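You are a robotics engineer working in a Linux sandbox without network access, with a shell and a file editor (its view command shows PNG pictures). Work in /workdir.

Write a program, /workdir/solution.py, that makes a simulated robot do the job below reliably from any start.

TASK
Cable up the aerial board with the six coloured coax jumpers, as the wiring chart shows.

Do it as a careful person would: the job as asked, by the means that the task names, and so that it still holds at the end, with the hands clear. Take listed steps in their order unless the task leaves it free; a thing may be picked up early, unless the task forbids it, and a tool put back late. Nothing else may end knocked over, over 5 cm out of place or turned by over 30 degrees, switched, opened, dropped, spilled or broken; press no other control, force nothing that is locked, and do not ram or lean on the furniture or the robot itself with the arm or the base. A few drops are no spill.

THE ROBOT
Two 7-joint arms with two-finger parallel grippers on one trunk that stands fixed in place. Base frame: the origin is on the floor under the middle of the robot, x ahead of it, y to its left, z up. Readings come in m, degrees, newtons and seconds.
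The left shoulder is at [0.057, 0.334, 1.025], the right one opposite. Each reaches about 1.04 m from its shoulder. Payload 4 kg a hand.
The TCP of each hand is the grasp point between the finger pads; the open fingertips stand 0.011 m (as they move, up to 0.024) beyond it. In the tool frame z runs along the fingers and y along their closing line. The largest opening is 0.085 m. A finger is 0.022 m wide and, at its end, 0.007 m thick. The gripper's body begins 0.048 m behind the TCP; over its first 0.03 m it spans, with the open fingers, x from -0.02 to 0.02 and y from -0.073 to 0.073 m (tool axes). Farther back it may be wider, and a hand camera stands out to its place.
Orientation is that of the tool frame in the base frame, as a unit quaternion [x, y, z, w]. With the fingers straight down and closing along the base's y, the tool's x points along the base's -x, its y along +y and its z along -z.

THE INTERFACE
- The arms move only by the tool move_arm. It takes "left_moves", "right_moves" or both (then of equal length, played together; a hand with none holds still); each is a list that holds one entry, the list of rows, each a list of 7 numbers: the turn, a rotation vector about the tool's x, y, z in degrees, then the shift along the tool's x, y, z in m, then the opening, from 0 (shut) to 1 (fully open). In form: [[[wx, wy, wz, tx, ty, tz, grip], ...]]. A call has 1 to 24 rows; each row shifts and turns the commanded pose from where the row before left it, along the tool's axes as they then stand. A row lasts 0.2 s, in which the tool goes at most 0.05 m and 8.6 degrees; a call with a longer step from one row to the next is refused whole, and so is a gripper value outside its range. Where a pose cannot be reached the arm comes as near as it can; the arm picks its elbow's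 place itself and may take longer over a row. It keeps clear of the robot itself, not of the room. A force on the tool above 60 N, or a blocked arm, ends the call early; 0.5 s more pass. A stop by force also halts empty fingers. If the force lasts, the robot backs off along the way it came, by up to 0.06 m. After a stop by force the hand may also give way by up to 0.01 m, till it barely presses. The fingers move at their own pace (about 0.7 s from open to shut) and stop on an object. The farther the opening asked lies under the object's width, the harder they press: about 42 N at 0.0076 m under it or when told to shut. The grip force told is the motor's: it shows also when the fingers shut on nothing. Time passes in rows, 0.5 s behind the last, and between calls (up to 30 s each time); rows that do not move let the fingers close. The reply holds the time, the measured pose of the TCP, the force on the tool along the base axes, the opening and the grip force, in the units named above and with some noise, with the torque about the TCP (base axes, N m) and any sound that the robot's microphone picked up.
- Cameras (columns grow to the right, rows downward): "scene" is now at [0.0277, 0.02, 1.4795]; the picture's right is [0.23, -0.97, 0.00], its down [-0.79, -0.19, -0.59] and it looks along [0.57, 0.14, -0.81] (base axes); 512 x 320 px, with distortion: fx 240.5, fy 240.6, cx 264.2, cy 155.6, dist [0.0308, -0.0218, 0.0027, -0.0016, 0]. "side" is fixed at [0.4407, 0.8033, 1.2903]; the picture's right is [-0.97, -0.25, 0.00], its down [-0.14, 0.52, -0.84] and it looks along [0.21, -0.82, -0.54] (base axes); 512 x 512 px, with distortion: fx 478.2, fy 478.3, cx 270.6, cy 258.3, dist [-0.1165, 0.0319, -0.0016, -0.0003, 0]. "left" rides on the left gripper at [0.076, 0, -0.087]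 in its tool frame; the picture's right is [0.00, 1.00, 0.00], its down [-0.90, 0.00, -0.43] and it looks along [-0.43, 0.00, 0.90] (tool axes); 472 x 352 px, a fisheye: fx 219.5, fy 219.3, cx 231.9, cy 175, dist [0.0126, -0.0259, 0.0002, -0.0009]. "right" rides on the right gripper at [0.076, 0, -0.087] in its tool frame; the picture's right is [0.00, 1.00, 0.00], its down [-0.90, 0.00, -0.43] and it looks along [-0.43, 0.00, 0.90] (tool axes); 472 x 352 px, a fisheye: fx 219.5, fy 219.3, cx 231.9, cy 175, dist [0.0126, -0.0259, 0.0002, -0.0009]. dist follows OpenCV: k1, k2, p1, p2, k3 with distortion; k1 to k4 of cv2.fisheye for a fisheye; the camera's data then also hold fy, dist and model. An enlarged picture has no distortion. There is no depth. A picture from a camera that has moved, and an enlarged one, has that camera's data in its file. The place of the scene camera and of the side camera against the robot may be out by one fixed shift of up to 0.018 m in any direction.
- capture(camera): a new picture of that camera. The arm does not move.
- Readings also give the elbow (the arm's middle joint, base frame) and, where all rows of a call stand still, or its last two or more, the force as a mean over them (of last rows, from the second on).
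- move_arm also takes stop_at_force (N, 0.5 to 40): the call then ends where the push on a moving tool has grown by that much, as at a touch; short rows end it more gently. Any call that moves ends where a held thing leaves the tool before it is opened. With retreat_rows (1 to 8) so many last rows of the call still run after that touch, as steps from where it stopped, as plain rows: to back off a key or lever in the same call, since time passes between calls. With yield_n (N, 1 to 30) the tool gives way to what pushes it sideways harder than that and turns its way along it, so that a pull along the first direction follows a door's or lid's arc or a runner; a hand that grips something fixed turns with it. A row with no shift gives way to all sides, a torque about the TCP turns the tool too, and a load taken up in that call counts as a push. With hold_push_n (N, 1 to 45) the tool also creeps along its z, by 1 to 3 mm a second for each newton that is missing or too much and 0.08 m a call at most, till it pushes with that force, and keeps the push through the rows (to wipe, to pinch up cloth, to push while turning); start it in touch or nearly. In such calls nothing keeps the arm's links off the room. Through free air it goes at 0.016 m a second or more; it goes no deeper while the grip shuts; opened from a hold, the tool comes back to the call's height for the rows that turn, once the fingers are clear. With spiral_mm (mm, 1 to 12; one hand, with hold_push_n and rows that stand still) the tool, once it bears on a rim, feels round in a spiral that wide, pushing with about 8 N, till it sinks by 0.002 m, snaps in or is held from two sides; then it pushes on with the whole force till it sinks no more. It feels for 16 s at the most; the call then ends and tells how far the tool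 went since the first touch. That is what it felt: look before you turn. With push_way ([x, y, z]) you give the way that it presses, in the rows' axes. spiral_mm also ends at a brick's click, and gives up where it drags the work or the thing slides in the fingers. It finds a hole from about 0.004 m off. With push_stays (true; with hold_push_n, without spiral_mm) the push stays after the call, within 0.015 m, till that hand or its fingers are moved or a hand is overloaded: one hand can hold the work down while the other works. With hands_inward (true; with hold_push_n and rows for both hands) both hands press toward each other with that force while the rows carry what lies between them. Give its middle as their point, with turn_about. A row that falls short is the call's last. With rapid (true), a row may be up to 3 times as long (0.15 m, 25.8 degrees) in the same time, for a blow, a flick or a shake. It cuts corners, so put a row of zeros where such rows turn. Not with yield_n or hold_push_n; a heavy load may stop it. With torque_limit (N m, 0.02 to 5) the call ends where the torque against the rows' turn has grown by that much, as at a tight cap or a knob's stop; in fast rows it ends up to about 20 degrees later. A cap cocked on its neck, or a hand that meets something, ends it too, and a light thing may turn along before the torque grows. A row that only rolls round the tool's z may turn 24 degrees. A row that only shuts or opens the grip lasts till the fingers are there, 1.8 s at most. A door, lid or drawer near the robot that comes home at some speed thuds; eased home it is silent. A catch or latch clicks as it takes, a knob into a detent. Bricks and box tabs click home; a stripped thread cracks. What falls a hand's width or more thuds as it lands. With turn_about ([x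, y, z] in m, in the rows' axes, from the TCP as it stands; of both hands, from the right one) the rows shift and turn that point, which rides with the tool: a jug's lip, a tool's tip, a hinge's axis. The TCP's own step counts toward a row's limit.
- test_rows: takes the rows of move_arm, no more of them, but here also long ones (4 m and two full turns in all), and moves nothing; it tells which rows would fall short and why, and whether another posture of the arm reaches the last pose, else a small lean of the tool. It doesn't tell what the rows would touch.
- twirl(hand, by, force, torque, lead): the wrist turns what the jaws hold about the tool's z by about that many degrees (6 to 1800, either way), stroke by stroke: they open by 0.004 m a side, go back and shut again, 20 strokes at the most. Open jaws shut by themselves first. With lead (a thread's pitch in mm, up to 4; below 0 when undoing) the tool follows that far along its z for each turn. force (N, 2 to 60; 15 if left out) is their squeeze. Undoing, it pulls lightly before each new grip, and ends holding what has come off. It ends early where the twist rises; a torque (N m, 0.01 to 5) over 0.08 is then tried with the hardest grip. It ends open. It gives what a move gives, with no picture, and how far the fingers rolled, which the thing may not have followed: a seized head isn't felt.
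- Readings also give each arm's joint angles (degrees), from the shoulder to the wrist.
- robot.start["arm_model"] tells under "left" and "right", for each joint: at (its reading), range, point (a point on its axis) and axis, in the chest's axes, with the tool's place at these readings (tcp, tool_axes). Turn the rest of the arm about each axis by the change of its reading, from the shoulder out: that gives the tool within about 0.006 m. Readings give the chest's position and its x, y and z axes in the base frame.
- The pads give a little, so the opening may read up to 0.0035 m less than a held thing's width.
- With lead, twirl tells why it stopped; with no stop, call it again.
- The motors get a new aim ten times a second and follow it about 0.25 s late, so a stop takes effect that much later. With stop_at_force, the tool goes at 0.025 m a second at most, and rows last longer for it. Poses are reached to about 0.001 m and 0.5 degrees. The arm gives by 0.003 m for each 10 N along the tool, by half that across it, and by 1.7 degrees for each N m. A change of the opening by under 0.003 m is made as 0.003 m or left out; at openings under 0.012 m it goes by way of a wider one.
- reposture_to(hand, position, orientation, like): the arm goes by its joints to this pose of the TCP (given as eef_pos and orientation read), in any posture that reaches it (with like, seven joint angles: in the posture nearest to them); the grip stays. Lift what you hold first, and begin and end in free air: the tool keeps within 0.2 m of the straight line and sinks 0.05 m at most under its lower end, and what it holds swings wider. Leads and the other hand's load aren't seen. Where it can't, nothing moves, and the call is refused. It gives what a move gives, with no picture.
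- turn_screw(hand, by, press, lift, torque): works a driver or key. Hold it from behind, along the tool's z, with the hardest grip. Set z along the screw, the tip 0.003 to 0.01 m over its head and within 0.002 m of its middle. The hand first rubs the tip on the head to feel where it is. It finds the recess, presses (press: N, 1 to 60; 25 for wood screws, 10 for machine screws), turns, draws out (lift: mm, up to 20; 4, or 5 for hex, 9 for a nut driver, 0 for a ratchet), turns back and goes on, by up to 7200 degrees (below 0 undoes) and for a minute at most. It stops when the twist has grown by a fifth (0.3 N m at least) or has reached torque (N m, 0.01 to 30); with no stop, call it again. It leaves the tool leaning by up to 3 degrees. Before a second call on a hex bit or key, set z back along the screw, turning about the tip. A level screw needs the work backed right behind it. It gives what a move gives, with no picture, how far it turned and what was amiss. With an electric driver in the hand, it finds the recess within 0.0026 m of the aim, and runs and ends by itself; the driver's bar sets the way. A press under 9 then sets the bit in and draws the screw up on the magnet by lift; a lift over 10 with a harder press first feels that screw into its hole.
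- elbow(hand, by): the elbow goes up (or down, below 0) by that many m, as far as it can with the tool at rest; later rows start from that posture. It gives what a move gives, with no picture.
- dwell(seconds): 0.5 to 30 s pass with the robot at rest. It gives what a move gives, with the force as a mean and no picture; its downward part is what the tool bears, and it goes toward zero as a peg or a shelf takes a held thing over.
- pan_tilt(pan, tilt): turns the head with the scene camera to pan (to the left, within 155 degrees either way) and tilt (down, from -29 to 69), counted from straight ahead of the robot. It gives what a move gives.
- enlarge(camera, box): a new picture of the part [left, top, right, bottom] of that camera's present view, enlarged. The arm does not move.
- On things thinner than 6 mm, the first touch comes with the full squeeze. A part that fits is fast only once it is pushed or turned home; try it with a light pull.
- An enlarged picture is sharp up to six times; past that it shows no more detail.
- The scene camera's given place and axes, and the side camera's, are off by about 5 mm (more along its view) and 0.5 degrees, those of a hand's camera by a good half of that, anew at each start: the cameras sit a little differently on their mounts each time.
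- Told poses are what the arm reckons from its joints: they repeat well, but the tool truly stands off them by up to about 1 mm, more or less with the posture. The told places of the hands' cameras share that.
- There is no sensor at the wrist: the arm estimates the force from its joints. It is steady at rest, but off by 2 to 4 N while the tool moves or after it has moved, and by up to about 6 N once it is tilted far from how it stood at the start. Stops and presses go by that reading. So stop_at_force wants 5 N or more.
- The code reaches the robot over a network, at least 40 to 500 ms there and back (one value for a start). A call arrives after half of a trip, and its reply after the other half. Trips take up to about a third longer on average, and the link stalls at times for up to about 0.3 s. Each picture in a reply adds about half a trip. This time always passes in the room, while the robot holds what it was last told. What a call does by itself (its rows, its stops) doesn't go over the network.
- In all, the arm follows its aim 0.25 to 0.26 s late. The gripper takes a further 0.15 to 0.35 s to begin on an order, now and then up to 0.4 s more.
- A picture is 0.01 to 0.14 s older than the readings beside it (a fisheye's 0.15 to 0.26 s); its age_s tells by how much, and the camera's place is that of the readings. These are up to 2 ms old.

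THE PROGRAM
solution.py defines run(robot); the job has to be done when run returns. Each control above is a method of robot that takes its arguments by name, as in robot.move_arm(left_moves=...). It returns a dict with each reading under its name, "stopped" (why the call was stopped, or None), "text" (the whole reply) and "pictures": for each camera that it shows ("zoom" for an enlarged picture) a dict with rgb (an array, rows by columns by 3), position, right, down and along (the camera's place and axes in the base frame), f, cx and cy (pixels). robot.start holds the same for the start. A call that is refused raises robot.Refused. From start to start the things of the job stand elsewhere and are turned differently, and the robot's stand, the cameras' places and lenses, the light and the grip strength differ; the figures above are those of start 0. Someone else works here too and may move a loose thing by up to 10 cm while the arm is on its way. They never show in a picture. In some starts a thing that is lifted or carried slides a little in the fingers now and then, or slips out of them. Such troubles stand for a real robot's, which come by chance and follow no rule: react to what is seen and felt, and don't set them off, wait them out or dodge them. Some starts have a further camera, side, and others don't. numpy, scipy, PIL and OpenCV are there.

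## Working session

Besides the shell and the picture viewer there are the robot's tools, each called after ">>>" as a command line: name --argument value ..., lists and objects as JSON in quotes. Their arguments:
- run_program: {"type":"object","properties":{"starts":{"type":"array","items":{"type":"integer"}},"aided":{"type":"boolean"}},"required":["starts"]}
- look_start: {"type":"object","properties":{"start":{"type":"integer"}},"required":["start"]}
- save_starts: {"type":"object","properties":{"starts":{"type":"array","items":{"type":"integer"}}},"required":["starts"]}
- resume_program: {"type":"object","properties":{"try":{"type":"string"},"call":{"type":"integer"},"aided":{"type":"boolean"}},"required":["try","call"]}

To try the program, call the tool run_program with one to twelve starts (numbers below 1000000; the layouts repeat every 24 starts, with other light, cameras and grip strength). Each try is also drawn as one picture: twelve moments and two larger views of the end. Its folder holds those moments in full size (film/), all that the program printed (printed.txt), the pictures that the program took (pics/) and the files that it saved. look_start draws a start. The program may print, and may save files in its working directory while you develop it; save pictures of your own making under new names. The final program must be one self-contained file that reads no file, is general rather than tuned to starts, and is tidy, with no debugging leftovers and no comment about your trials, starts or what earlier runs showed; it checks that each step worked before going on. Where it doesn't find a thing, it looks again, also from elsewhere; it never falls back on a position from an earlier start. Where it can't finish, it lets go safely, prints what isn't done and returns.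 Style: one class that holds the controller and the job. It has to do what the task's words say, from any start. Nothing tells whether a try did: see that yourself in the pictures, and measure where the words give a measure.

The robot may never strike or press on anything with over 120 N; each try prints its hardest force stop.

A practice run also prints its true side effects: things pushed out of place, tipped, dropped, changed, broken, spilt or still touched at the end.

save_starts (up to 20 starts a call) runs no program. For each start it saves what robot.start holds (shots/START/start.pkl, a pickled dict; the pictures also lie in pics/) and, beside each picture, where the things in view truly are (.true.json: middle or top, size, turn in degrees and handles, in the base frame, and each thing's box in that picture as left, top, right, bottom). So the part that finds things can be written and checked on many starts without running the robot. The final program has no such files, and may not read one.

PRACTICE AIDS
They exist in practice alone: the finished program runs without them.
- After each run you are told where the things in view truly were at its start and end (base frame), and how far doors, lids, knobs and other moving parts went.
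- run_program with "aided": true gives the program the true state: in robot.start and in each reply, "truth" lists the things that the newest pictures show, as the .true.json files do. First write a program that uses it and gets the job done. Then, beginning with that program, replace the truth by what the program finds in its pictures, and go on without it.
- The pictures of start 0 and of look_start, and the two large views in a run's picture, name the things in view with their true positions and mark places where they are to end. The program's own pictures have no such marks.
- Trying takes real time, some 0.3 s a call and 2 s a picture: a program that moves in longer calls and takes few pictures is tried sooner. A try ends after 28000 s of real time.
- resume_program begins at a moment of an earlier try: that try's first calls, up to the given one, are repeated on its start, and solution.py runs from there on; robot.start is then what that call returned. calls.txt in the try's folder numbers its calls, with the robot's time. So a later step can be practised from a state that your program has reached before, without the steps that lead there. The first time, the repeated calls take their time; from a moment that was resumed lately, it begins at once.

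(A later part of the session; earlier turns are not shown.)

```bash
cd /workdir && ls && ls src dev runs | head -100 && wc -l src/*.py && cat src/a_head.py src/b_geom.py
```

```text
__pycache__
dev
pics
runs
shots
solution.py
src
start0
v
dev:
ba.py
ba0.pkl
base.py
build.sh
cam.py
h1.py
hook1.py
kin.py
lib.py
mont.py
t1.py
t2.py
t3.py
t4.py
t5.py
t6.py
t_fit.py
t_hang.py
t_kin.py
t_prof.py
t_scene.py
var1.py
wrap.py

runs:
002_start1
004_start0
005_start0
006_start0
007_start0
008_start0
009_start0
010_start0
011_start0
012_start0
012_start1
012_start10
012_start11
012_start2
012_start3
012_start4
012_start5
012_start6
012_start7
012_start8
012_start9
013_start4
014_start4
015_start4
016_start4
017_start4
017_start5
018_start5
019_start5
020_start4
020_start5
021_start4
021_start5
022_start5
023_start5
024_start4
024_start5
025_start5
026_start5
027_start5
027_start6

src:
a_head.py
b_geom.py
c_vision.py
d_arm.py
e_job.py
   59 src/a_head.py
   45 src/b_geom.py
  313 src/c_vision.py
  150 src/d_arm.py
  618 src/e_job.py
 1185 total
"""Cables up the aerial board with the six coloured coax jumpers.

A jumper is picked off the table by one plug and passed from hand to hand in the air, until each
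hand holds one plug upright in a firm grip. Then the plugs are pressed into their sockets.
"""
import itertools
from types import SimpleNamespace as Record

import cv2
import numpy as np
from scipy.optimize import least_squares
from scipy.spatial.transform import Rotation

MM = 0.001
UP = np.array([0.0, 0.0, 1.0])
SIDE = {"left": 1, "right": -1}
OTHER = {"left": "right", "right": "left"}

TABLE_Z = 0.740
SOCKET_HEIGHT = 0.0507
# Socket mouths in the board's frame (mm; x to the back, y to the left).
SOCKETS = {
    "FEED AERIAL": (79, 134), "AMPLIFIER IN": (79, 62), "AMPLIFIER OUT": (79, 2),
    "FLATS 1": (79, -66), "FLATS 2": (79, -110), "FLATS 3": (79, -154),
    "FILTER IN": (0, 134), "FILTER OUT": (0, 82), "SPLITTER IN": (0, 0),
    "SPLITTER A": (0, -54), "SPLITTER B": (0, -100), "SPLITTER C": (0, -146),
}
# The wiring chart: back socket, front socket, and the hand that plugs the back one. The order runs
# from the middle outward, so that this hand always has a free side to lean over.
WIRING = {
    "white": ("AMPLIFIER IN", "FILTER OUT", "left"),
    "yellow": ("AMPLIFIER OUT", "SPLITTER IN", "right"),
    "blue": ("FLATS 1", "SPLITTER B", "right"),
    "black": ("FEED AERIAL", "FILTER IN", "left"),
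    "green": ("FLATS 2", "SPLITTER C", "right"),
    "red": ("FLATS 3", "SPLITTER A", "right"),
}

# A plug along its axis, from its middle toward the tip (mm).
PIN_END, COLLAR_END, BODY_END, BODY_START, SLEEVE_START = 22.0, 13.0, 6.5, -13.2, -23.3
PIN_R, BODY_R, SLEEVE_R, SLEEVE_END_R = 4.6, 6.88, 4.3, 2.9
ARC_POINTS = 36  # so many points of a plug's outline lie on its cross edges
SEATED = 12.3 * MM  # a seated plug's middle stands so far over the socket's mouth
SHADED = {"white": "grey"}  # how a colour looks on a plug that stands upright
LEAST_FIT = {"white": 0.39, "black": 0.36, "blue": 0.25, "green": 0.25, "red": 0.25, "yellow": 0.25}

UPPER_ARM, FOREARM, HAND = 0.4208, 0.3144, 0.3095
FULL_GAP = 0.085
WIDE_GAP = 0.06
NARROW_GAP = 0.03
PAD_END = 0.0245  # the fingertips stand so far beyond the TCP when they are shut on a plug
# The grip for plugging, in the tool frame: the plug lies across the pads' corner at 45 degrees.
GRIP_MIDDLE = np.array([0.0045, 0.0, 0.02])
GRIP_AXIS = np.array([1.0, 0.0, 1.0]) / np.sqrt(2)
HALF_TURN = np.diag([-1.0, -1.0, 1.0])  # rolls the tool so that its camera changes sides

STATION = np.array([0.63, 0.0, 0.98])  # where a plug hangs when it is handed over
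ALOFT_Z = 1.0  # an empty hand clears everything on the board at this height
CARRY_Z = 1.18  # and a hanging jumper at this one


# ---------------------------------------------------------------- geometry

def unit(v):
    v = np.asarray(v, float)
    return v / (np.linalg.norm(v, axis=-1, keepdims=True) + 1e-12)


def level(heading):
    """The level unit vector at a heading (degrees from x toward y)."""
    h = np.radians(heading)
    return np.stack([np.cos(h), np.sin(h), 0 * h], -1)


def heading_of(v):
    return float(np.degrees(np.arctan2(v[1], v[0])))


def turn(axis, degrees):
    return Rotation.from_rotvec(unit(axis) * np.radians(degrees)).as_matrix()


def angle(a, b):
    return float(np.degrees(np.arccos(np.clip(unit(a) @ unit(b), -1, 1))))


def across(v):
    """Two unit vectors square to v and to each other."""
    a = unit(np.cross(v, UP if abs(unit(v)[2]) < 0.9 else [1.0, 0, 0]))
    return a, np.cross(unit(v), a)


def leaning(heading, lean):
    """Tool axes with the fingers leaning toward a heading, the camera behind and below them."""
    t = np.radians(lean)
    z = level(heading) * np.sin(t) - UP * np.cos(t)
    x = -level(heading) * np.cos(t) - UP * np.sin(t)
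    return np.column_stack([x, np.cross(z, x), z])


def socket_places(board):
    """The twelve mouths for a board at (x, y, z, heading)."""
    flat = np.column_stack([list(SOCKETS.values()), np.zeros(len(SOCKETS))]) * MM
    return board[:3] + flat @ turn(UP, board[3]).T
```

```bash
cd /workdir && cat src/c_vision.py
```

```text
# ---------------------------------------------------------------- pictures

def remounted(view, error):
    """The view with its camera shifted and turned by a mount error, given in the camera's axes."""
    return Record(**{**vars(view), "position": view.position + error[:3] @ view.axes,
                     "axes": Rotation.from_rotvec(error[3:]).as_matrix().T @ view.axes})


def project(view, points):
    q = (points - view.position) @ view.axes.T
    return view.f * q[..., :2] / np.maximum(q[..., 2:], 1e-3) + view.centre


def in_picture(view, pixels, margin=0):
    return ((pixels >= margin) & (pixels <= np.array(view.rgb.shape[1::-1]) - 1 - margin)).all(-1)


def pixel_size(view, point):
    return float((point - view.position) @ view.axes[2]) / view.f


def sample(image, pixels):
    return cv2.remap(image, pixels.astype(np.float32), None, cv2.INTER_LINEAR, borderMode=cv2.BORDER_REPLICATE)


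def smooth(image, sigma):
    return cv2.GaussianBlur(image, (0, 0), max(sigma, 0.3))


def plane_grid(middle, first, second, half, step):
    """Points of a plane, in rows along `first` and columns along `second`."""
    a, b = (np.arange(-round(h / step), round(h / step) + 1) * step for h in np.broadcast_to(half, 2))
    return middle + a[:, None, None] * first + b[None, :, None] * second


def shifted(image, rows, columns):
    """The image read at an offset, zero beyond its edge."""
    shift = np.float32([[1, 0, -round(columns)], [0, 1, -round(rows)]])
    return cv2.warpAffine(image, shift, image.shape[1::-1], flags=cv2.INTER_NEAREST)


# ---------------------------------------------------------------- sockets

def mouth_response(view, middle, half, step):
    """How much each point of a level grid looks like the dark mouth of a socket."""
    grid = plane_grid(middle, level(0), level(90), half, step)
    pixels = project(view, grid)
    width = max(0.6 * MM, 1.2 * step)
    n = int((4.8 * MM + 3 * width) / step)
    r = np.hypot(*np.mgrid[-n:n + 1, -n:n + 1]) * step - 4.8 * MM
    ring = r * np.exp(-0.5 * (r / width) ** 2)
    ring /= np.where(ring > 0, ring[ring > 0].sum(), -ring[ring < 0].sum())
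    gray = smooth(view.rgb.mean(2, dtype=np.float32), 0.4 * step / pixel_size(view, middle))
    response = cv2.filter2D(np.log(sample(gray, pixels) + 20), -1, ring)
    return grid, response * in_picture(view, pixels, 6 * MM / pixel_size(view, middle)).astype(np.float32)


def match_board(views, guess, half, headings):
    """The board pose near a guess whose socket pattern fits the views best, and how well."""
    step = 1 * MM
    maps = [mouth_response(v, guess[:3], np.add(half, 0.18), step) for v in views]
    response = np.clip(np.max([m for _, m in maps], 0), 0, 0.6)
    response = smooth(cv2.dilate(response, np.ones((5, 5))), 1.5)
    grid = maps[0][0]
    near = (np.abs(grid - guess[:3])[..., :2] <= half).all(-1)
    best = (0.0, guess)
    for heading in guess[3] + np.asarray(headings):
        offsets = socket_places(np.array([0, 0, 0, heading]))[:, :2] / step
        fit = sum(shifted(response, *o) for o in offsets) * near
        at = np.unravel_index(fit.argmax(), fit.shape)
        if fit[at] > best[0]:
            best = (float(fit[at]), np.append(grid[at], heading))
    return best[1], best[0]


def spot_mouths(view, places, reach):
    """(index, pixel) of each socket mouth that shows within reach of its expected place."""
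    step, found = 0.2 * MM, []
    for index, place in enumerate(places):
        if not in_picture(view, project(view, place)):
            continue
        grid, response = mouth_response(view, place, reach + 7 * MM, step)
        grid, response = grid[35:-35, 35:-35], response[35:-35, 35:-35]
        at = np.unravel_index(response.argmax(), response.shape)
        if response[at] > 0.2 and 0 < min(at) and max(at) < len(response) - 1:
            found.append((index, project(view, grid[at])))
    return found


# ---------------------------------------------------------------- plugs

def plug_outline(middle, axis, eye, held=False):
    """Edges of plugs (n, 3) as seen from eye: points (n, k, 3) and their normals across the sight line.

    Between the fingers (held) the flanks of the thick part are left out.
    """
    sight = unit(middle - eye)
    side = unit(np.cross(axis, sight))
    front = np.cross(axis, side)
    away = (axis * sight).sum(-1, keepdims=True)
    open_ = np.maximum(np.sqrt(1 - np.minimum(away ** 2, 1)), 0.3)
    onward = np.cross(sight, side)
    axis, side, front, onward = (v[:, None] for v in (axis, side, front, onward))
    points, normals = [], []

    def flanks(s, radius):
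        for sign in (1, -1):
            point = (s + 0 * away)[..., None] * axis + sign * (radius + 0 * s + 0 * away)[..., None] * side
            points.append(point)
            normals.append(sign * side + 0 * point)

    def arc(s, radius, degrees, end=0, rounding=0.0):
        """The near half of a ring or, at an end face (+1 tip, -1 tail), the half that is outline."""
        phi = np.radians(degrees)[None, :, None]
        half = np.where(end * away < 0, -1, 1)[..., None]
        normal = unit((end or 1) * np.cos(phi) * onward + np.abs(away)[..., None] * np.sin(phi) * side)
        ring = half * np.cos(phi) * front + np.sin(phi) * side
        points.append((s - end * rounding) * axis + (radius - rounding) * ring + rounding * normal)
        normals.append(normal)

    def clear_of_body(start, stop, radius, count):
        hidden = np.sqrt(BODY_R ** 2 - radius ** 2) * np.abs(away) / open_ + 0.8
        first = np.minimum(hidden / abs(stop - start), 0.8)
        return start + (stop - start) * (first + (1 - first) * np.linspace(0, 1, count))

    flanks(clear_of_body(COLLAR_END, PIN_END - 1.2, PIN_R, 5), PIN_R)
    s = clear_of_body(BODY_START, SLEEVE_START + 0.8, SLEEVE_R, 5)
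    flanks(s, np.interp(s, [SLEEVE_START, BODY_START], [SLEEVE_END_R, SLEEVE_R]))
    if not held:
        flanks(np.linspace(BODY_START + 1.5, COLLAR_END - 1.2, 12), BODY_R)
    arc(PIN_END, PIN_R, np.linspace(-55, 55, 7), 1, 1.0)
    arc(COLLAR_END, BODY_R, np.array([-66, -54, 54, 66]), 1, 0.5)
    arc(BODY_END, BODY_R, np.linspace(-60, 60, 9))
    arc(BODY_START, BODY_R, np.array([-68, -58, -48, 48, 58, 68]), -1, 1.0)
    arc(BODY_START + 1.2, BODY_R, np.linspace(-45, 45, 5))
    arc(SLEEVE_START, SLEEVE_END_R, np.linspace(-70, 70, 5))
    return middle[:, None] + np.concatenate(points, 1) * MM, np.concatenate(normals, 1)


def plug_skin(middle, axis, eye):
    """Points (n, k, 3) on the near side of the coloured part of plugs, and of the metal part."""
    side = unit(np.cross(axis, middle - eye))
    front = np.cross(axis, side)

    def spots(rings):
        s, r, phi = np.array([(s, r, p) for s, r, degrees in rings for p in np.radians(degrees)]).T[..., None]
        return middle[:, None] + MM * (s * axis[:, None] + r * (np.cos(phi) * front[:, None]
                                                                + np.sin(phi) * side[:, None]))
    body = [(s, BODY_R, (-60, -20, 20, 60)) for s in (-9.5, -7, -4.5, -2, 0.5, 3)]
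    return spots(body), spots([(10, BODY_R, (-25, 0, 25)), (19, PIN_R, (-25, 0, 25))])


def colour_maps(rgb, colour):
    """Per pixel, from 0 to 1: how like the jumper's colour it is, and how like bare metal."""
    r, g, b = np.log(rgb.astype(np.float32) + 12).transpose(2, 0, 1)
    bright = np.maximum(np.maximum(r, g), b)
    grey = np.clip((0.5 - (bright - np.minimum(np.minimum(r, g), b))) / 0.25, 0, 1)
    like = {
        "red": (r - np.maximum(g, b) - 0.35) / 0.3,
        "green": np.minimum(g - r - 0.15, g - b - 0.05) / 0.2,
        "blue": np.minimum(b - r - 0.3, b - g - 0.1) / 0.2,
        "yellow": np.minimum(g - b - 0.4, np.minimum(0.6 - (r - g), r - g + 0.2)) / 0.25,
        "grey": grey,
        "black": np.minimum(grey, (4.7 - bright) / 0.4),
        "white": np.minimum(grey, (bright - 4.3) / 0.4),
    }[colour]
    return np.clip(like, 0, 1), grey


def contrast(step):
    """Saturates the size of a step in log colour."""
    return step / (step + 0.2)


def plug_fit(edges, rough, coloured, metal):
    """One figure from a plug's samples: flanks and cross edges both show, the body is plain and coloured."""
    flanks, arcs, rough, coloured, metal = (
        sum(x) / len(x) for x in (edges[:-ARC_POINTS], edges[-ARC_POINTS:], rough, coloured, metal))
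    return (np.sqrt(np.maximum(flanks * arcs, 0)) - 0.6 * rough + 0.1 * metal) * (0.3 + 0.7 * coloured)


def plug_scorer(view, colour, near, blur, held=False):
    """A function that rates plug poses (n, 3), (n, 3) against a view, blurred by so many metres."""
    blur = max(blur, 0.6 * pixel_size(view, near))
    soft = smooth(view.rgb.astype(np.float32), 0.8 * blur / pixel_size(view, near))
    logs = np.log(soft + 25)
    coloured, metal = colour_maps(soft, colour)

    def step(pixels, by):
        return np.linalg.norm(sample(logs, pixels + by) - sample(logs, pixels - by), axis=-1)

    def score(middle, axis):
        points, normals = plug_outline(middle, axis, view.position, held)
        pixels = project(view, points)
        out = project(view, points + blur * normals) - pixels
        edges = contrast(np.maximum(step(pixels, out) - step(pixels, out[..., ::-1] * [1, -1]), 0))
        body, tip = (project(view, p) for p in plug_skin(middle, axis, view.position))
        rough = contrast(step((body[:, 4:] + body[:, :-4]) / 2, (body[:, 4:] - body[:, :-4]) / 2))
        return plug_fit(edges.T, rough.T, sample(coloured, body).T, sample(metal, tip).T)
    return score


def plug_candidates(view, colour, middle, first, second, half, axes, count):
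    """The likeliest plug poses with their middles on a plane and their axes out of a list."""
    step, rim = 1 * MM, 36
    grid = plane_grid(middle, first, second, np.add(half, rim * step), step)
    pixels = project(view, grid)
    soft = sample(smooth(view.rgb.astype(np.float32), 0.7 * step / pixel_size(view, middle)), pixels)
    coloured, metal = colour_maps(soft, colour)
    slopes = [cv2.Sobel(np.log(soft + 25), -1, dx, dy, scale=0.25) for dx, dy in ((0, 1), (1, 0))]
    steps = np.array([np.linalg.norm(np.cos(t) * slopes[0] + np.sin(t) * slopes[1], axis=-1)
                      for t in np.arange(8) * np.pi / 8], np.float32) * in_picture(view, pixels)
    edges = contrast(np.maximum(steps - np.roll(steps, 4, 0), 0))
    wide = [(cv2.dilate(e, np.ones((3, 3))) + e) / 2 for e in edges]
    to_plane = np.linalg.inv(np.column_stack([first, second, unit(middle - view.position)]))[:2] / step
    rows, columns = (n - 2 * rim for n in grid.shape[:2])

    def read(image, point):
        i, j = np.clip(np.round(to_plane @ (point - middle)) + rim, 0, 2 * rim).astype(int)
        return image[i:i + rows, j:j + columns]

    middles = np.tile(middle, (len(axes), 1))
    scores = []
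    for points, normals, body, tip in zip(*plug_outline(middles, axes, view.position),
                                          *plug_skin(middles, axes, view.position)):
        along = np.cross(normals, middle - view.position) @ to_plane.T
        kinds = np.round(np.arctan2(-along[:, 0], along[:, 1]) * 8 / np.pi).astype(int) % 8
        scores.append(plug_fit([read(wide[k], p) for k, p in zip(kinds, points)],
                               [read(edges[(kinds[0] + 4) % 8], p) for p in body],
                               [read(coloured, p) for p in body], [read(metal, p) for p in tip]))
    scores, found = np.array(scores), []
    for _ in range(count):
        k, i, j = np.unravel_index(scores.argmax(), scores.shape)
        found.append(Record(middle=grid[i + rim, j + rim], axis=axes[k], score=float(scores[k, i, j])))
        scores[axes @ axes[k] > 0.5, max(i - 6, 0):i + 7, max(j - 6, 0):j + 7] = -1
    return found


def fit_plug(views, colour, plug, shifts, turns, held=False, blurs=(0.8, 0.4, 0.2)):
    """Refines a plug's pose against views by the cross-entropy method.

    shifts (m) and turns (rad) are the vectors along which the pose is uncertain, one spread long.
    """
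    shifts, turns = np.reshape(shifts, (-1, 3)), np.reshape(turns, (-1, 3))
    size = len(shifts) + len(turns)
    noise = np.random.default_rng(0).standard_normal((4, 240, size))

    def pose(x):
        return plug.middle + x[:, :len(shifts)] @ shifts, unit(plug.axis + np.cross(x[:, len(shifts):] @ turns, plug.axis))

    mean, spread = np.zeros(size), np.eye(size)
    for blur in blurs:
        scorers = [plug_scorer(v, colour, plug.middle, blur * MM, held) for v in views]
        for draws in noise:
            x = mean + draws @ np.linalg.cholesky(spread).T
            scores = sum(s(*pose(x)) for s in scorers) / len(views)
            best = x[np.argsort(0.002 * (x ** 2).sum(1) - scores)[:30]]
            spread = 0.75 * (best - mean).T @ (best - mean) / len(best) + 0.25 * spread + 1e-9 * np.eye(size)
            mean = best.mean(0)
    middle, axis = pose(mean[None])
    scores = [float(plug_scorer(v, colour, plug.middle, 0.5 * MM, held)(middle, axis)[0]) for v in views]
    return Record(middle=middle[0], axis=axis[0], score=float(np.mean(scores)), scores=scores)


def find_hanging(views, colour, expected, half):
    """The likeliest plug that hangs round a point. Each view makes guesses, and all views judge them."""
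    colour = SHADED.get(colour, colour)
    slants = np.tan(np.radians(list(itertools.product(np.arange(-40, 41, 8), [-25, 0, 25]))))
    slides = np.array(list(itertools.product(np.arange(-half, half, 1.5 * MM), np.linspace(-0.4, 0.4, 7))))
    scorers = [plug_scorer(view, colour, expected, 1.2 * MM) for view in views]
    plugs = []
    for view in views:
        sight = unit(expected - view.position)
        first, second = across(sight)
        axes = unit(slants @ [first, np.cross(first, UP)] - UP)
        guesses = [guess for depth in np.linspace(-0.6, 0.6, 1 + int(half / 0.025)) * half for guess in
                   plug_candidates(view, colour, expected + depth * sight, first, second, half, axes, 6)]
        for guess in guesses:
            guess.middle = view.position + unit(guess.middle - view.position) * np.linalg.norm(expected - view.position)
        for guess in distinct(guesses, 0.004)[:8]:
            ray = unit(guess.middle - view.position)
            middles, axes = guess.middle + slides[:, :1] * ray, unit(guess.axis + slides[:, 1:] * ray)
            scores = sum(scorer(middles, axes) for scorer in scorers)
            plugs.append(Record(middle=middles[scores.argmax()], axis=axes[scores.argmax()], score=scores.max()))
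    plugs = [fit_plug(views, colour, plug, 1.5 * MM * np.eye(3), 0.1 * np.array(across(plug.axis)), blurs=(0.8, 0.5))
             for plug in distinct(plugs, 0.003)[:4]]
    return max(plugs, key=lambda plug: plug.score)


def follow_plug(view, colour, plug):
    """A hanging plug's pose, brought up to date across the line of sight; the old one if it doesn't show."""
    sight = unit(plug.middle - view.position)
    seen = fit_plug([view], SHADED.get(colour, colour), plug, 3 * MM * np.array(across(sight)), 0.05 * sight,
                    blurs=(1.2, 0.6))
    return seen if seen.score > 0.25 else plug


def fit_held(view, colour, plug, axes):
    """Refines the pose of a plug that lies between the fingers of a tool with these axes."""
    x, y, z = axes.T
    return fit_plug([view], SHADED.get(colour, colour), plug, [3 * MM * x, 0.4 * MM * y, 3 * MM * z],
                    [0.1 * y, 0.01 * np.cross(y, plug.axis)], True, (1.2, 0.6, 0.3, 0.15))


def distinct(plugs, apart=0.012):
    """Plugs, the clearest first, without those that repeat a clearer one."""
    kept = []
    for plug in sorted(plugs, key=lambda p: -p.score):
        if all(np.linalg.norm(plug.middle - other.middle) > apart for other in kept):
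            kept.append(plug)
    return kept
```

```bash
cd /workdir && cat src/d_arm.py; cat dev/wrap.py dev/build.sh
```

```text
# ---------------------------------------------------------------- arms

def shoulder(hand):
    return np.array([0.06, 0.335 * SIDE[hand], 1.025])


def stretch(hand, position, axes):
    """The distance from shoulder to wrist for tool poses."""
    return np.linalg.norm(position - HAND * axes[..., 2] - shoulder(hand), axis=-1)


def joint_senses(hand):
    return np.array([-SIDE[hand], 1, SIDE[hand], 1, SIDE[hand], 1, SIDE[hand]])


def tool_pose(hand, joints):
    q = joints * joint_senses(hand)
    upper = Rotation.from_euler("ZYZ", q[:3], degrees=True).as_matrix()
    fore = upper @ turn([0, 1, 0], q[3])
    axes = fore @ Rotation.from_euler("ZYZ", q[4:], degrees=True).as_matrix() @ HALF_TURN
    return shoulder(hand) + UPPER_ARM * upper[:, 2] + FOREARM * fore[:, 2] + HAND * axes[:, 2], axes


def postures(hand, position, axes):
    """(discomfort, joint angles) of the arm's postures for a tool pose, the most comfortable first."""
    span = position - HAND * axes[:, 2] - shoulder(hand)
    reach = np.linalg.norm(span)
    if not 0.28 < reach < 0.731:
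        return []
    out = span / reach
    along = (UPPER_ARM ** 2 - FOREARM ** 2 + reach ** 2) / (2 * reach)
    sideways = unit(np.cross(UP, out))
    swivel = np.radians(np.arange(-21.0, 61, 4))
    bend = np.cos(swivel)[:, None] * np.cross(out, sideways) + SIDE[hand] * np.sin(swivel)[:, None] * sideways
    elbow = along * out + np.sqrt(UPPER_ARM ** 2 - along ** 2) * bend
    hinge = unit(np.cross(elbow, span - elbow))
    upper, fore = (np.stack([np.cross(hinge, z), hinge, z], -1) for z in (unit(elbow), unit(span - elbow)))
    first = Rotation.from_matrix(upper).as_euler("ZYZ", degrees=True)
    first = np.where(np.abs(first[:, :1]) > 100, first * [1, -1, 1] + [180, 0, 180], first)
    last = Rotation.from_matrix(fore.transpose(0, 2, 1) @ (axes * [-1, -1, 1])).as_euler("ZYZ", degrees=True)
    joints = np.column_stack([first, np.full(len(swivel), angle(elbow[0], span - elbow[0])), last])
    joints = (joints * joint_senses(hand) + 180) % 360 - 180
    room = ([175, 126, 175, 145, 175, 117, 175] - np.abs(joints)).min(1)
    cost = (((swivel - 0.15) / 0.7) ** 2 + (np.maximum(35 - joints[:, 5], 0) / 20) ** 2
            + (np.maximum(35 - room, 0) / 20) ** 2 + (joints[:, 6] / 250) ** 2)
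    return [(float(cost[k]), joints[k]) for k in np.argsort(cost) if room[k] > 8]


def gripper_points(gap):
    """Points on the outside of the gripper, its fittings and the wrist, in the tool frame."""
    h = gap / 2 / MM
    rings = [(11, h, 24), (11, h + 7, 24), (11, h + 9, 12), (13, h + 17, 3), (14, h + 26, -13), (19, h + 42, -28),
             (20, 70, -50), (30, 70, -78), (38, 38, -110), (40, 40, -160), (42, 42, -220)]
    points = [(i * x, j * y, z) for x, y, z in rings for i in (-1, 0, 1) for j in (-1, 1)]
    points += [(i * x, 0, z) for x, _, z in rings[6:] for i in (-1, 1)]
    points += itertools.product((62, 80, 98), (-17, 17), (-82, -122))
    points += itertools.product([-57], (-16, 16), (-76, -120))
    points += itertools.product((62, 92), (-46, 0, 46), (-148, -172))
    return np.array(points) * MM


def without_fingers(view, position, axes, gap):
    """A hand camera's view with its own fingers painted over in a colour that no jumper has."""
    rgb, points = view.rgb.copy(), gripper_points(gap)[:36]
    for side in (1, -1):
        finger = np.vstack([points[side * points[:, 1] > 0], [[x, side * gap / 2, -0.015] for x in (-0.011, 0.011)]])
        outline = cv2.convexHull(project(view, position + finger @ axes.T).astype(np.int32))
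        cv2.fillConvexPoly(rgb, outline, (110, 20, 110))
    return Record(**{**vars(view), "rgb": rgb})


def box(middle, heading, half):
    return Record(middle=np.asarray(middle, float), axes=turn(UP, heading), half=np.asarray(half, float))


def gripper_boxes(position, axes):
    """Boxes round a shut gripper, its fittings and the wrist."""
    parts = [(0, 0, 14, 32, 26), (0, -55, 30, 70, 30), (0, -150, 42, 42, 75),
             (80, -102, 18, 17, 20), (-45, -98, 12, 16, 22), (77, -160, 15, 46, 12)]
    return [Record(middle=position + axes @ [x, 0, z] * MM, axes=axes, half=np.array(half) * MM) for x, z, *half in parts]


def clearance(points, boxes):
    """The least distance from sets of points (..., k, 3) to boxes; below zero inside one."""
    least = np.full(points.shape[:-2], np.inf)
    for b in boxes:
        d = np.abs((points - b.middle) @ b.axes) - b.half
        least = np.minimum(least, (np.linalg.norm(np.maximum(d, 0), axis=-1) + np.minimum(d.max(-1), 0)).min(-1))
    return least


def aloft(hand, position, axes, height):
    """The pose straight above another one, leaning outward as far as the arm's reach asks."""
    position = np.append(position[:2], max(height, position[2]))
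    hinge = np.cross(position - shoulder(hand), UP)
    for lean in range(0, 70, 3):
        leaned = turn(hinge, lean) @ axes
        if stretch(hand, position, leaned) < 0.70:
            break
    return position, leaned


def pose_for(middle, axes, grip=GRIP_MIDDLE):
    """The tool pose that puts a point of the tool frame at a place."""
    return middle - axes @ grip, axes


def backed(pose, distance):
    return pose[0] - distance * pose[1][:, 2], pose[1]


def aligned(axes, inner, outer):
    """The least turn of the tool that points a direction of its frame along one of the base frame."""
    return turn(np.cross(axes @ inner, outer), angle(axes @ inner, outer)) @ axes


def hanging_grasps(plug, heading):
    """Ways to take a hanging plug in the grip for plugging: tool positions, tool axes, and how awkward each is."""
    yaw, bank, lean = (a.reshape(-1, 1) for a in np.meshgrid([-20, 0, 20], np.arange(-30, 31, 10), np.arange(15, 76, 3)))
    turns = np.hstack([heading + yaw, bank, -lean])
    axes = Rotation.from_euler("ZXY", turns, degrees=True).as_matrix() @ leaning(0, 0)
    x, y, z = np.degrees(plug.axis @ axes).T
    awkward = (((np.degrees(np.arctan2(x, z)) - 45) / 4) ** 2 + (y / 10) ** 2
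               + (yaw[:, 0] / 20) ** 2 + (bank[:, 0] / 20) ** 2 + ((lean[:, 0] - 45) / 25) ** 2)
    return plug.middle - axes @ GRIP_MIDDLE, axes, awkward


def lying_grasps(plug):
    """Ways to pinch a lying plug: tool positions, tool axes, and how awkward each way is.

    The hand may lean along the plug, roll round it and stand askew to it. The lowest corner of the
    shut fingers comes level with the plug's underside, and the pads bear on the middle of its body.
    It is best to have the camera on the side of the tip.
    """
    lean, roll, skew, flip = (a.reshape(-1, 1) for a in np.meshgrid(
        np.radians(np.arange(-45, 46, 9)), np.radians(np.arange(-15, 16, 5)), np.radians(np.arange(-24, 25, 8)), [1, -1]))
    along = Rotation.from_rotvec(skew * UP).apply(plug.axis)
    flat = unit(np.cross(UP, along))
    closing = flat * np.cos(roll) + np.cross(along, flat) * np.sin(roll)
    down = np.cross(closing, along)
    z = along * np.sin(lean) + down * np.cos(lean)
    axes = np.stack([flip * np.cross(closing, z), flip * closing, z], -1)
    radius, slope, sense = BODY_R * MM, np.tan(np.abs(lean)) + 1e-6, np.where(lean < 0, -1, 1)
    bearing = np.minimum(radius / slope, 0.022 / np.cos(lean) - radius * slope) - radius * slope
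    corner = plug.middle + down * (radius - 0.014 * np.abs(np.sin(roll))) - along * (0.002 + sense * bearing / 2)
    position = corner + 0.011 * sense * np.cross(z, closing) - PAD_END * z
    awkward = (np.degrees(roll) / 7) ** 2 + (np.degrees(skew) / 14) ** 2 + ((np.degrees(lean) - 12) / 35) ** 2 + flip + 1
    return position, axes, awkward[:, 0]


# ======================================================== dev wrapper
import pickle, os, glob, traceback, time
np.set_printoptions(precision=4,suppress=True,linewidth=200)
class Proxy:
    def __init__(s,r): s._r=r; s.n=0; s.start=r.start; s.Refused=r.Refused; s.truth=r.start.get('truth'); s.clock=r.start.get('clock',0)
    def __getattr__(s,k):
        f=getattr(s._r,k)
        def g(**kw):
            try: rep=f(**kw)
            except s.Refused as e:
                log('  refused',k,str(e)[:200],np.round(kw.get('position',0),3),np.round(kw.get('like',0))); raise
            s.n+=1
            if rep.get('truth') is not None: s.truth=rep['truth']
            s.clock=rep.get('clock',s.clock)
            if k in('move_arm','reposture_to','dwell'):
                extra=rep['text'].split('head pan, tilt')[-1].split('\n',1)[1:] 
                head=rep['text'].split('clock')[0].strip()
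                if (extra and extra[0].strip()) or rep['stopped']: log('  !',k,rep['stopped'],'|',head[:200],'|',extra)
                if k=='reposture_to': vlog('   reposture',kw['hand'],np.round(kw['position'],3),np.round(kw.get('like',0)),np.round(rep[kw['hand']+'_joint angles']))
                if k=='move_arm':
                    for h in SIDE:
                        if h+'_moves' in kw: vlog('   move',h,len(kw[h+'_moves'][0]),rep[h+'_eef_pos'],np.round(rep[h+'_joint angles']),rep[h+'_force'],rep[h+'_finger_gap'])
            return rep
        return g
P=None; C=None; LOG=open('log.txt','w'); NV=[0]
def vlog(*a): print('%d %.0f'%(P.n,P.clock),*a,file=LOG,flush=True)
def log(*a): vlog(*a)
import builtins
class Enough(Exception): pass
NT=[0]; MAXT=5
def say(*a): vlog(*a); builtins.print(*a)
def print(*a,**k):
    if k: return builtins.print(*a,**k)
    say('TROUBLE call',P.n,*a); NT[0]+=1
    try:
        v=C.raw_look('scene',np.array([0.68,0.03,0.9]),0.9); cv2.imwrite('t_%04d.jpg'%P.n,v.rgb[:,:,::-1]); log('  truth',true_plugs())
    except Exception: pass
    if NT[0]>=MAXT: raise Enough()
def dump(name,obj): pickle.dump(obj,open(name,'wb'))
def true_plugs(): return [(np.array(t['centre']),t.get('tilt')) for t in (P.truth or []) if t['name']==f'{C.colour} coax plug']
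def versus(m):
    T=true_plugs()
    if not T: return ''
    c,t=min(T,key=lambda x:np.linalg.norm(x[0]-m)); return 'err %s tilt %s'%(np.round((m-c)*1000,1),t)
def overlay(view,plug,tag,held=False):
    im=view.rgb[:,:,::-1].copy()
    if plug is not None:
        Q,N=plug_outline(plug.middle[None],plug.axis[None],view.position,held)
        for u in project(view,Q[0]): cv2.circle(im,(int(u[0]*16),int(u[1]*16)),16,(255,0,255),-1,cv2.LINE_AA,4)
    cv2.imwrite('o_%04d_%s_%s.jpg'%(P.n,C.colour,tag),im)
def wrap(name,before=None,after=None):
    f=getattr(Cabler,name)
    def g(self,*a,**k):
        if before: before(self,*a,**k)
        r=f(self,*a,**k)
        if after: after(self,r,*a,**k)
        return r
    setattr(Cabler,name,g)
def keep_view(s,r,camera,point,width):
    s_last[0]=r; dump('v_%04d.pkl'%P.n,dict(view=vars(r),camera=camera,point=point,colour=s.colour,truth=true_plugs(),pose={h:s.pose(h) for h in SIDE},held={h:s.held[h] and vars(s.held[h]) for h in SIDE}))
s_last=[None]
def state(s):
    dump('s_%04d.pkl'%P.n,({k:v for k,v in vars(s).items() if k!='robot'},P.n)); log('== step',s.colour,{h:v and v.firm for h,v in s.held.items()},len(s.seated))
wrap('look',after=keep_view)
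wrap('next_step',before=state)
for nm in ('pick_up','take_hanging','hand_over','carry_to_board','plug_in','unplug','lay_down','recover'):
    if hasattr(Cabler,nm): wrap(nm,before=lambda s,*a,nm=nm,**k: log(nm,*a))
wrap('adjust',after=lambda s,r,*a: log('board',s.board,{k:np.round(v*1000,1) for k,v in s.mount_error.items()}))
wrap('survey',after=lambda s,r: log('fixtures',[(b.middle,round(heading_of(b.axes[:,0])),b.half) for b in s.fixtures[3:]]))
def a_lying(s,r,view,*a):
    for p in r: log('  lying',p.middle,round(heading_of(p.axis)),round(p.score,2),versus(p.middle))
    if view.rgb.shape[0]>400: overlay(view,r[0] if r else None,'lying')
wrap('lying_plugs',after=a_lying)
wrap('plan_grasp',after=lambda s,g,*a,**k: log('  grasp',g.hand,round(g.cost,1),g.pose[0],'z',g.pose[1][:,2],'y',g.pose[1][:,1],'x',g.pose[1][:,0],'D %.3f'%stretch(g.hand,*g.pose)))
_fh=find_hanging
def find_hanging(views,*a):
    t=time.process_time(); p=_fh(views,*a)
    for k,v in enumerate(views): overlay(v,p,'hang%d'%k)
    log('  hanging',p.middle,p.axis,round(angle(p.axis,-UP)),np.round(p.scores,2),versus(p.middle),'%.1fs'%(time.process_time()-t)); return p
_fp=follow_plug
def follow_plug(view,colour,plug):
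    p=_fp(view,colour,plug); log('  follow',np.round((p.middle-plug.middle)*1000,1),'%.2f'%LASTFIT[0].score,versus(p.middle)); return p
def a_hang(s,p,*a):
    if p is None: log('  hanging None',true_plugs())
wrap('hanging_plug',after=a_hang)
_fit=fit_plug; LASTFIT=[None]
def fit_plug(*a,**k):
    LASTFIT[0]=_fit(*a,**k); return LASTFIT[0]
def a_grip(s,r,hand):
    p=s.held_plug(hand); h=s.held[hand]; overlay(s_last[0],p,'held',True)
    log('  held',hand,np.round(h.middle*1000,1),'ang %.1f'%(np.degrees(np.arctan2(h.axis[0],h.axis[2]))),h.firm,'score %.2f'%LASTFIT[0].score,'tilt %.0f'%angle(p.axis,-UP),versus(p.middle))
wrap('check_grip',after=a_grip)
wrap('press',after=lambda s,r,hand,mouth,by: log('  press',by,'left %.1f'%(r*1000),s.now[hand+'_force'],'mouth',np.round((mouth-min(socket_places(s.board),key=lambda p:np.linalg.norm(p-mouth)))*1000,1),'off',np.round((s.held_plug(hand).middle-mouth)[:2]*1000,1),'at',s.held_plug(hand).middle[:2],hand))
def a_survey(s,r):
    v=s.look('scene',np.array([0.98,s.board[1],0.87]),0.75); os.rename('v_%04d.pkl'%P.n,'chart.pkl')
wrap('survey',after=a_survey)
def a_plug(s,r,hand,name):
    v=s.look('scene',s.socket(name)*[0,0,1]+[*socket_places(s.board).mean(0)[:2],0.04],0.45); cv2.imwrite('p_%04d.jpg'%P.n,v.rgb[:,:,::-1])
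    log('  seated',name,hand,'BA',s.socket(name),'true',min(true_plugs(),key=lambda t:np.linalg.norm(t[0]-s.socket(name)),default=None))
wrap('plug_in',after=a_plug)
def run(robot):
    global P,C
    P=Proxy(robot)
    if 'arm_model' in robot.start and robot.start['clock']==0: C=Cabler(P)
    else:
        d,n=pickle.load(open(RESUME,'rb')); C=Cabler.__new__(Cabler); vars(C).update(d); C.robot=P; P.n=n
        if 'clock' in robot.start: C.now=robot.start
    try: HOOK(C) if HOOK else C.run()
    except Enough: pass
    except Exception: say(traceback.format_exc()[-900:])
    say('end: calls',P.n,'clock',P.clock,'seated',len(C.seated))
#!/bin/bash
# usage: build.sh [final | resume-state-file]
cd /workdir
cat src/[a-e]_*.py > solution.py
if [ "$1" != final ]; then
  cat dev/wrap.py >> solution.py
  echo "RESUME='/workdir/$1'; HOOK=None" >> solution.py
  [ -n "$2" ] && cat "$2" >> solution.py
fi
python -m py_compile solution.py && wc -l solution.py
```

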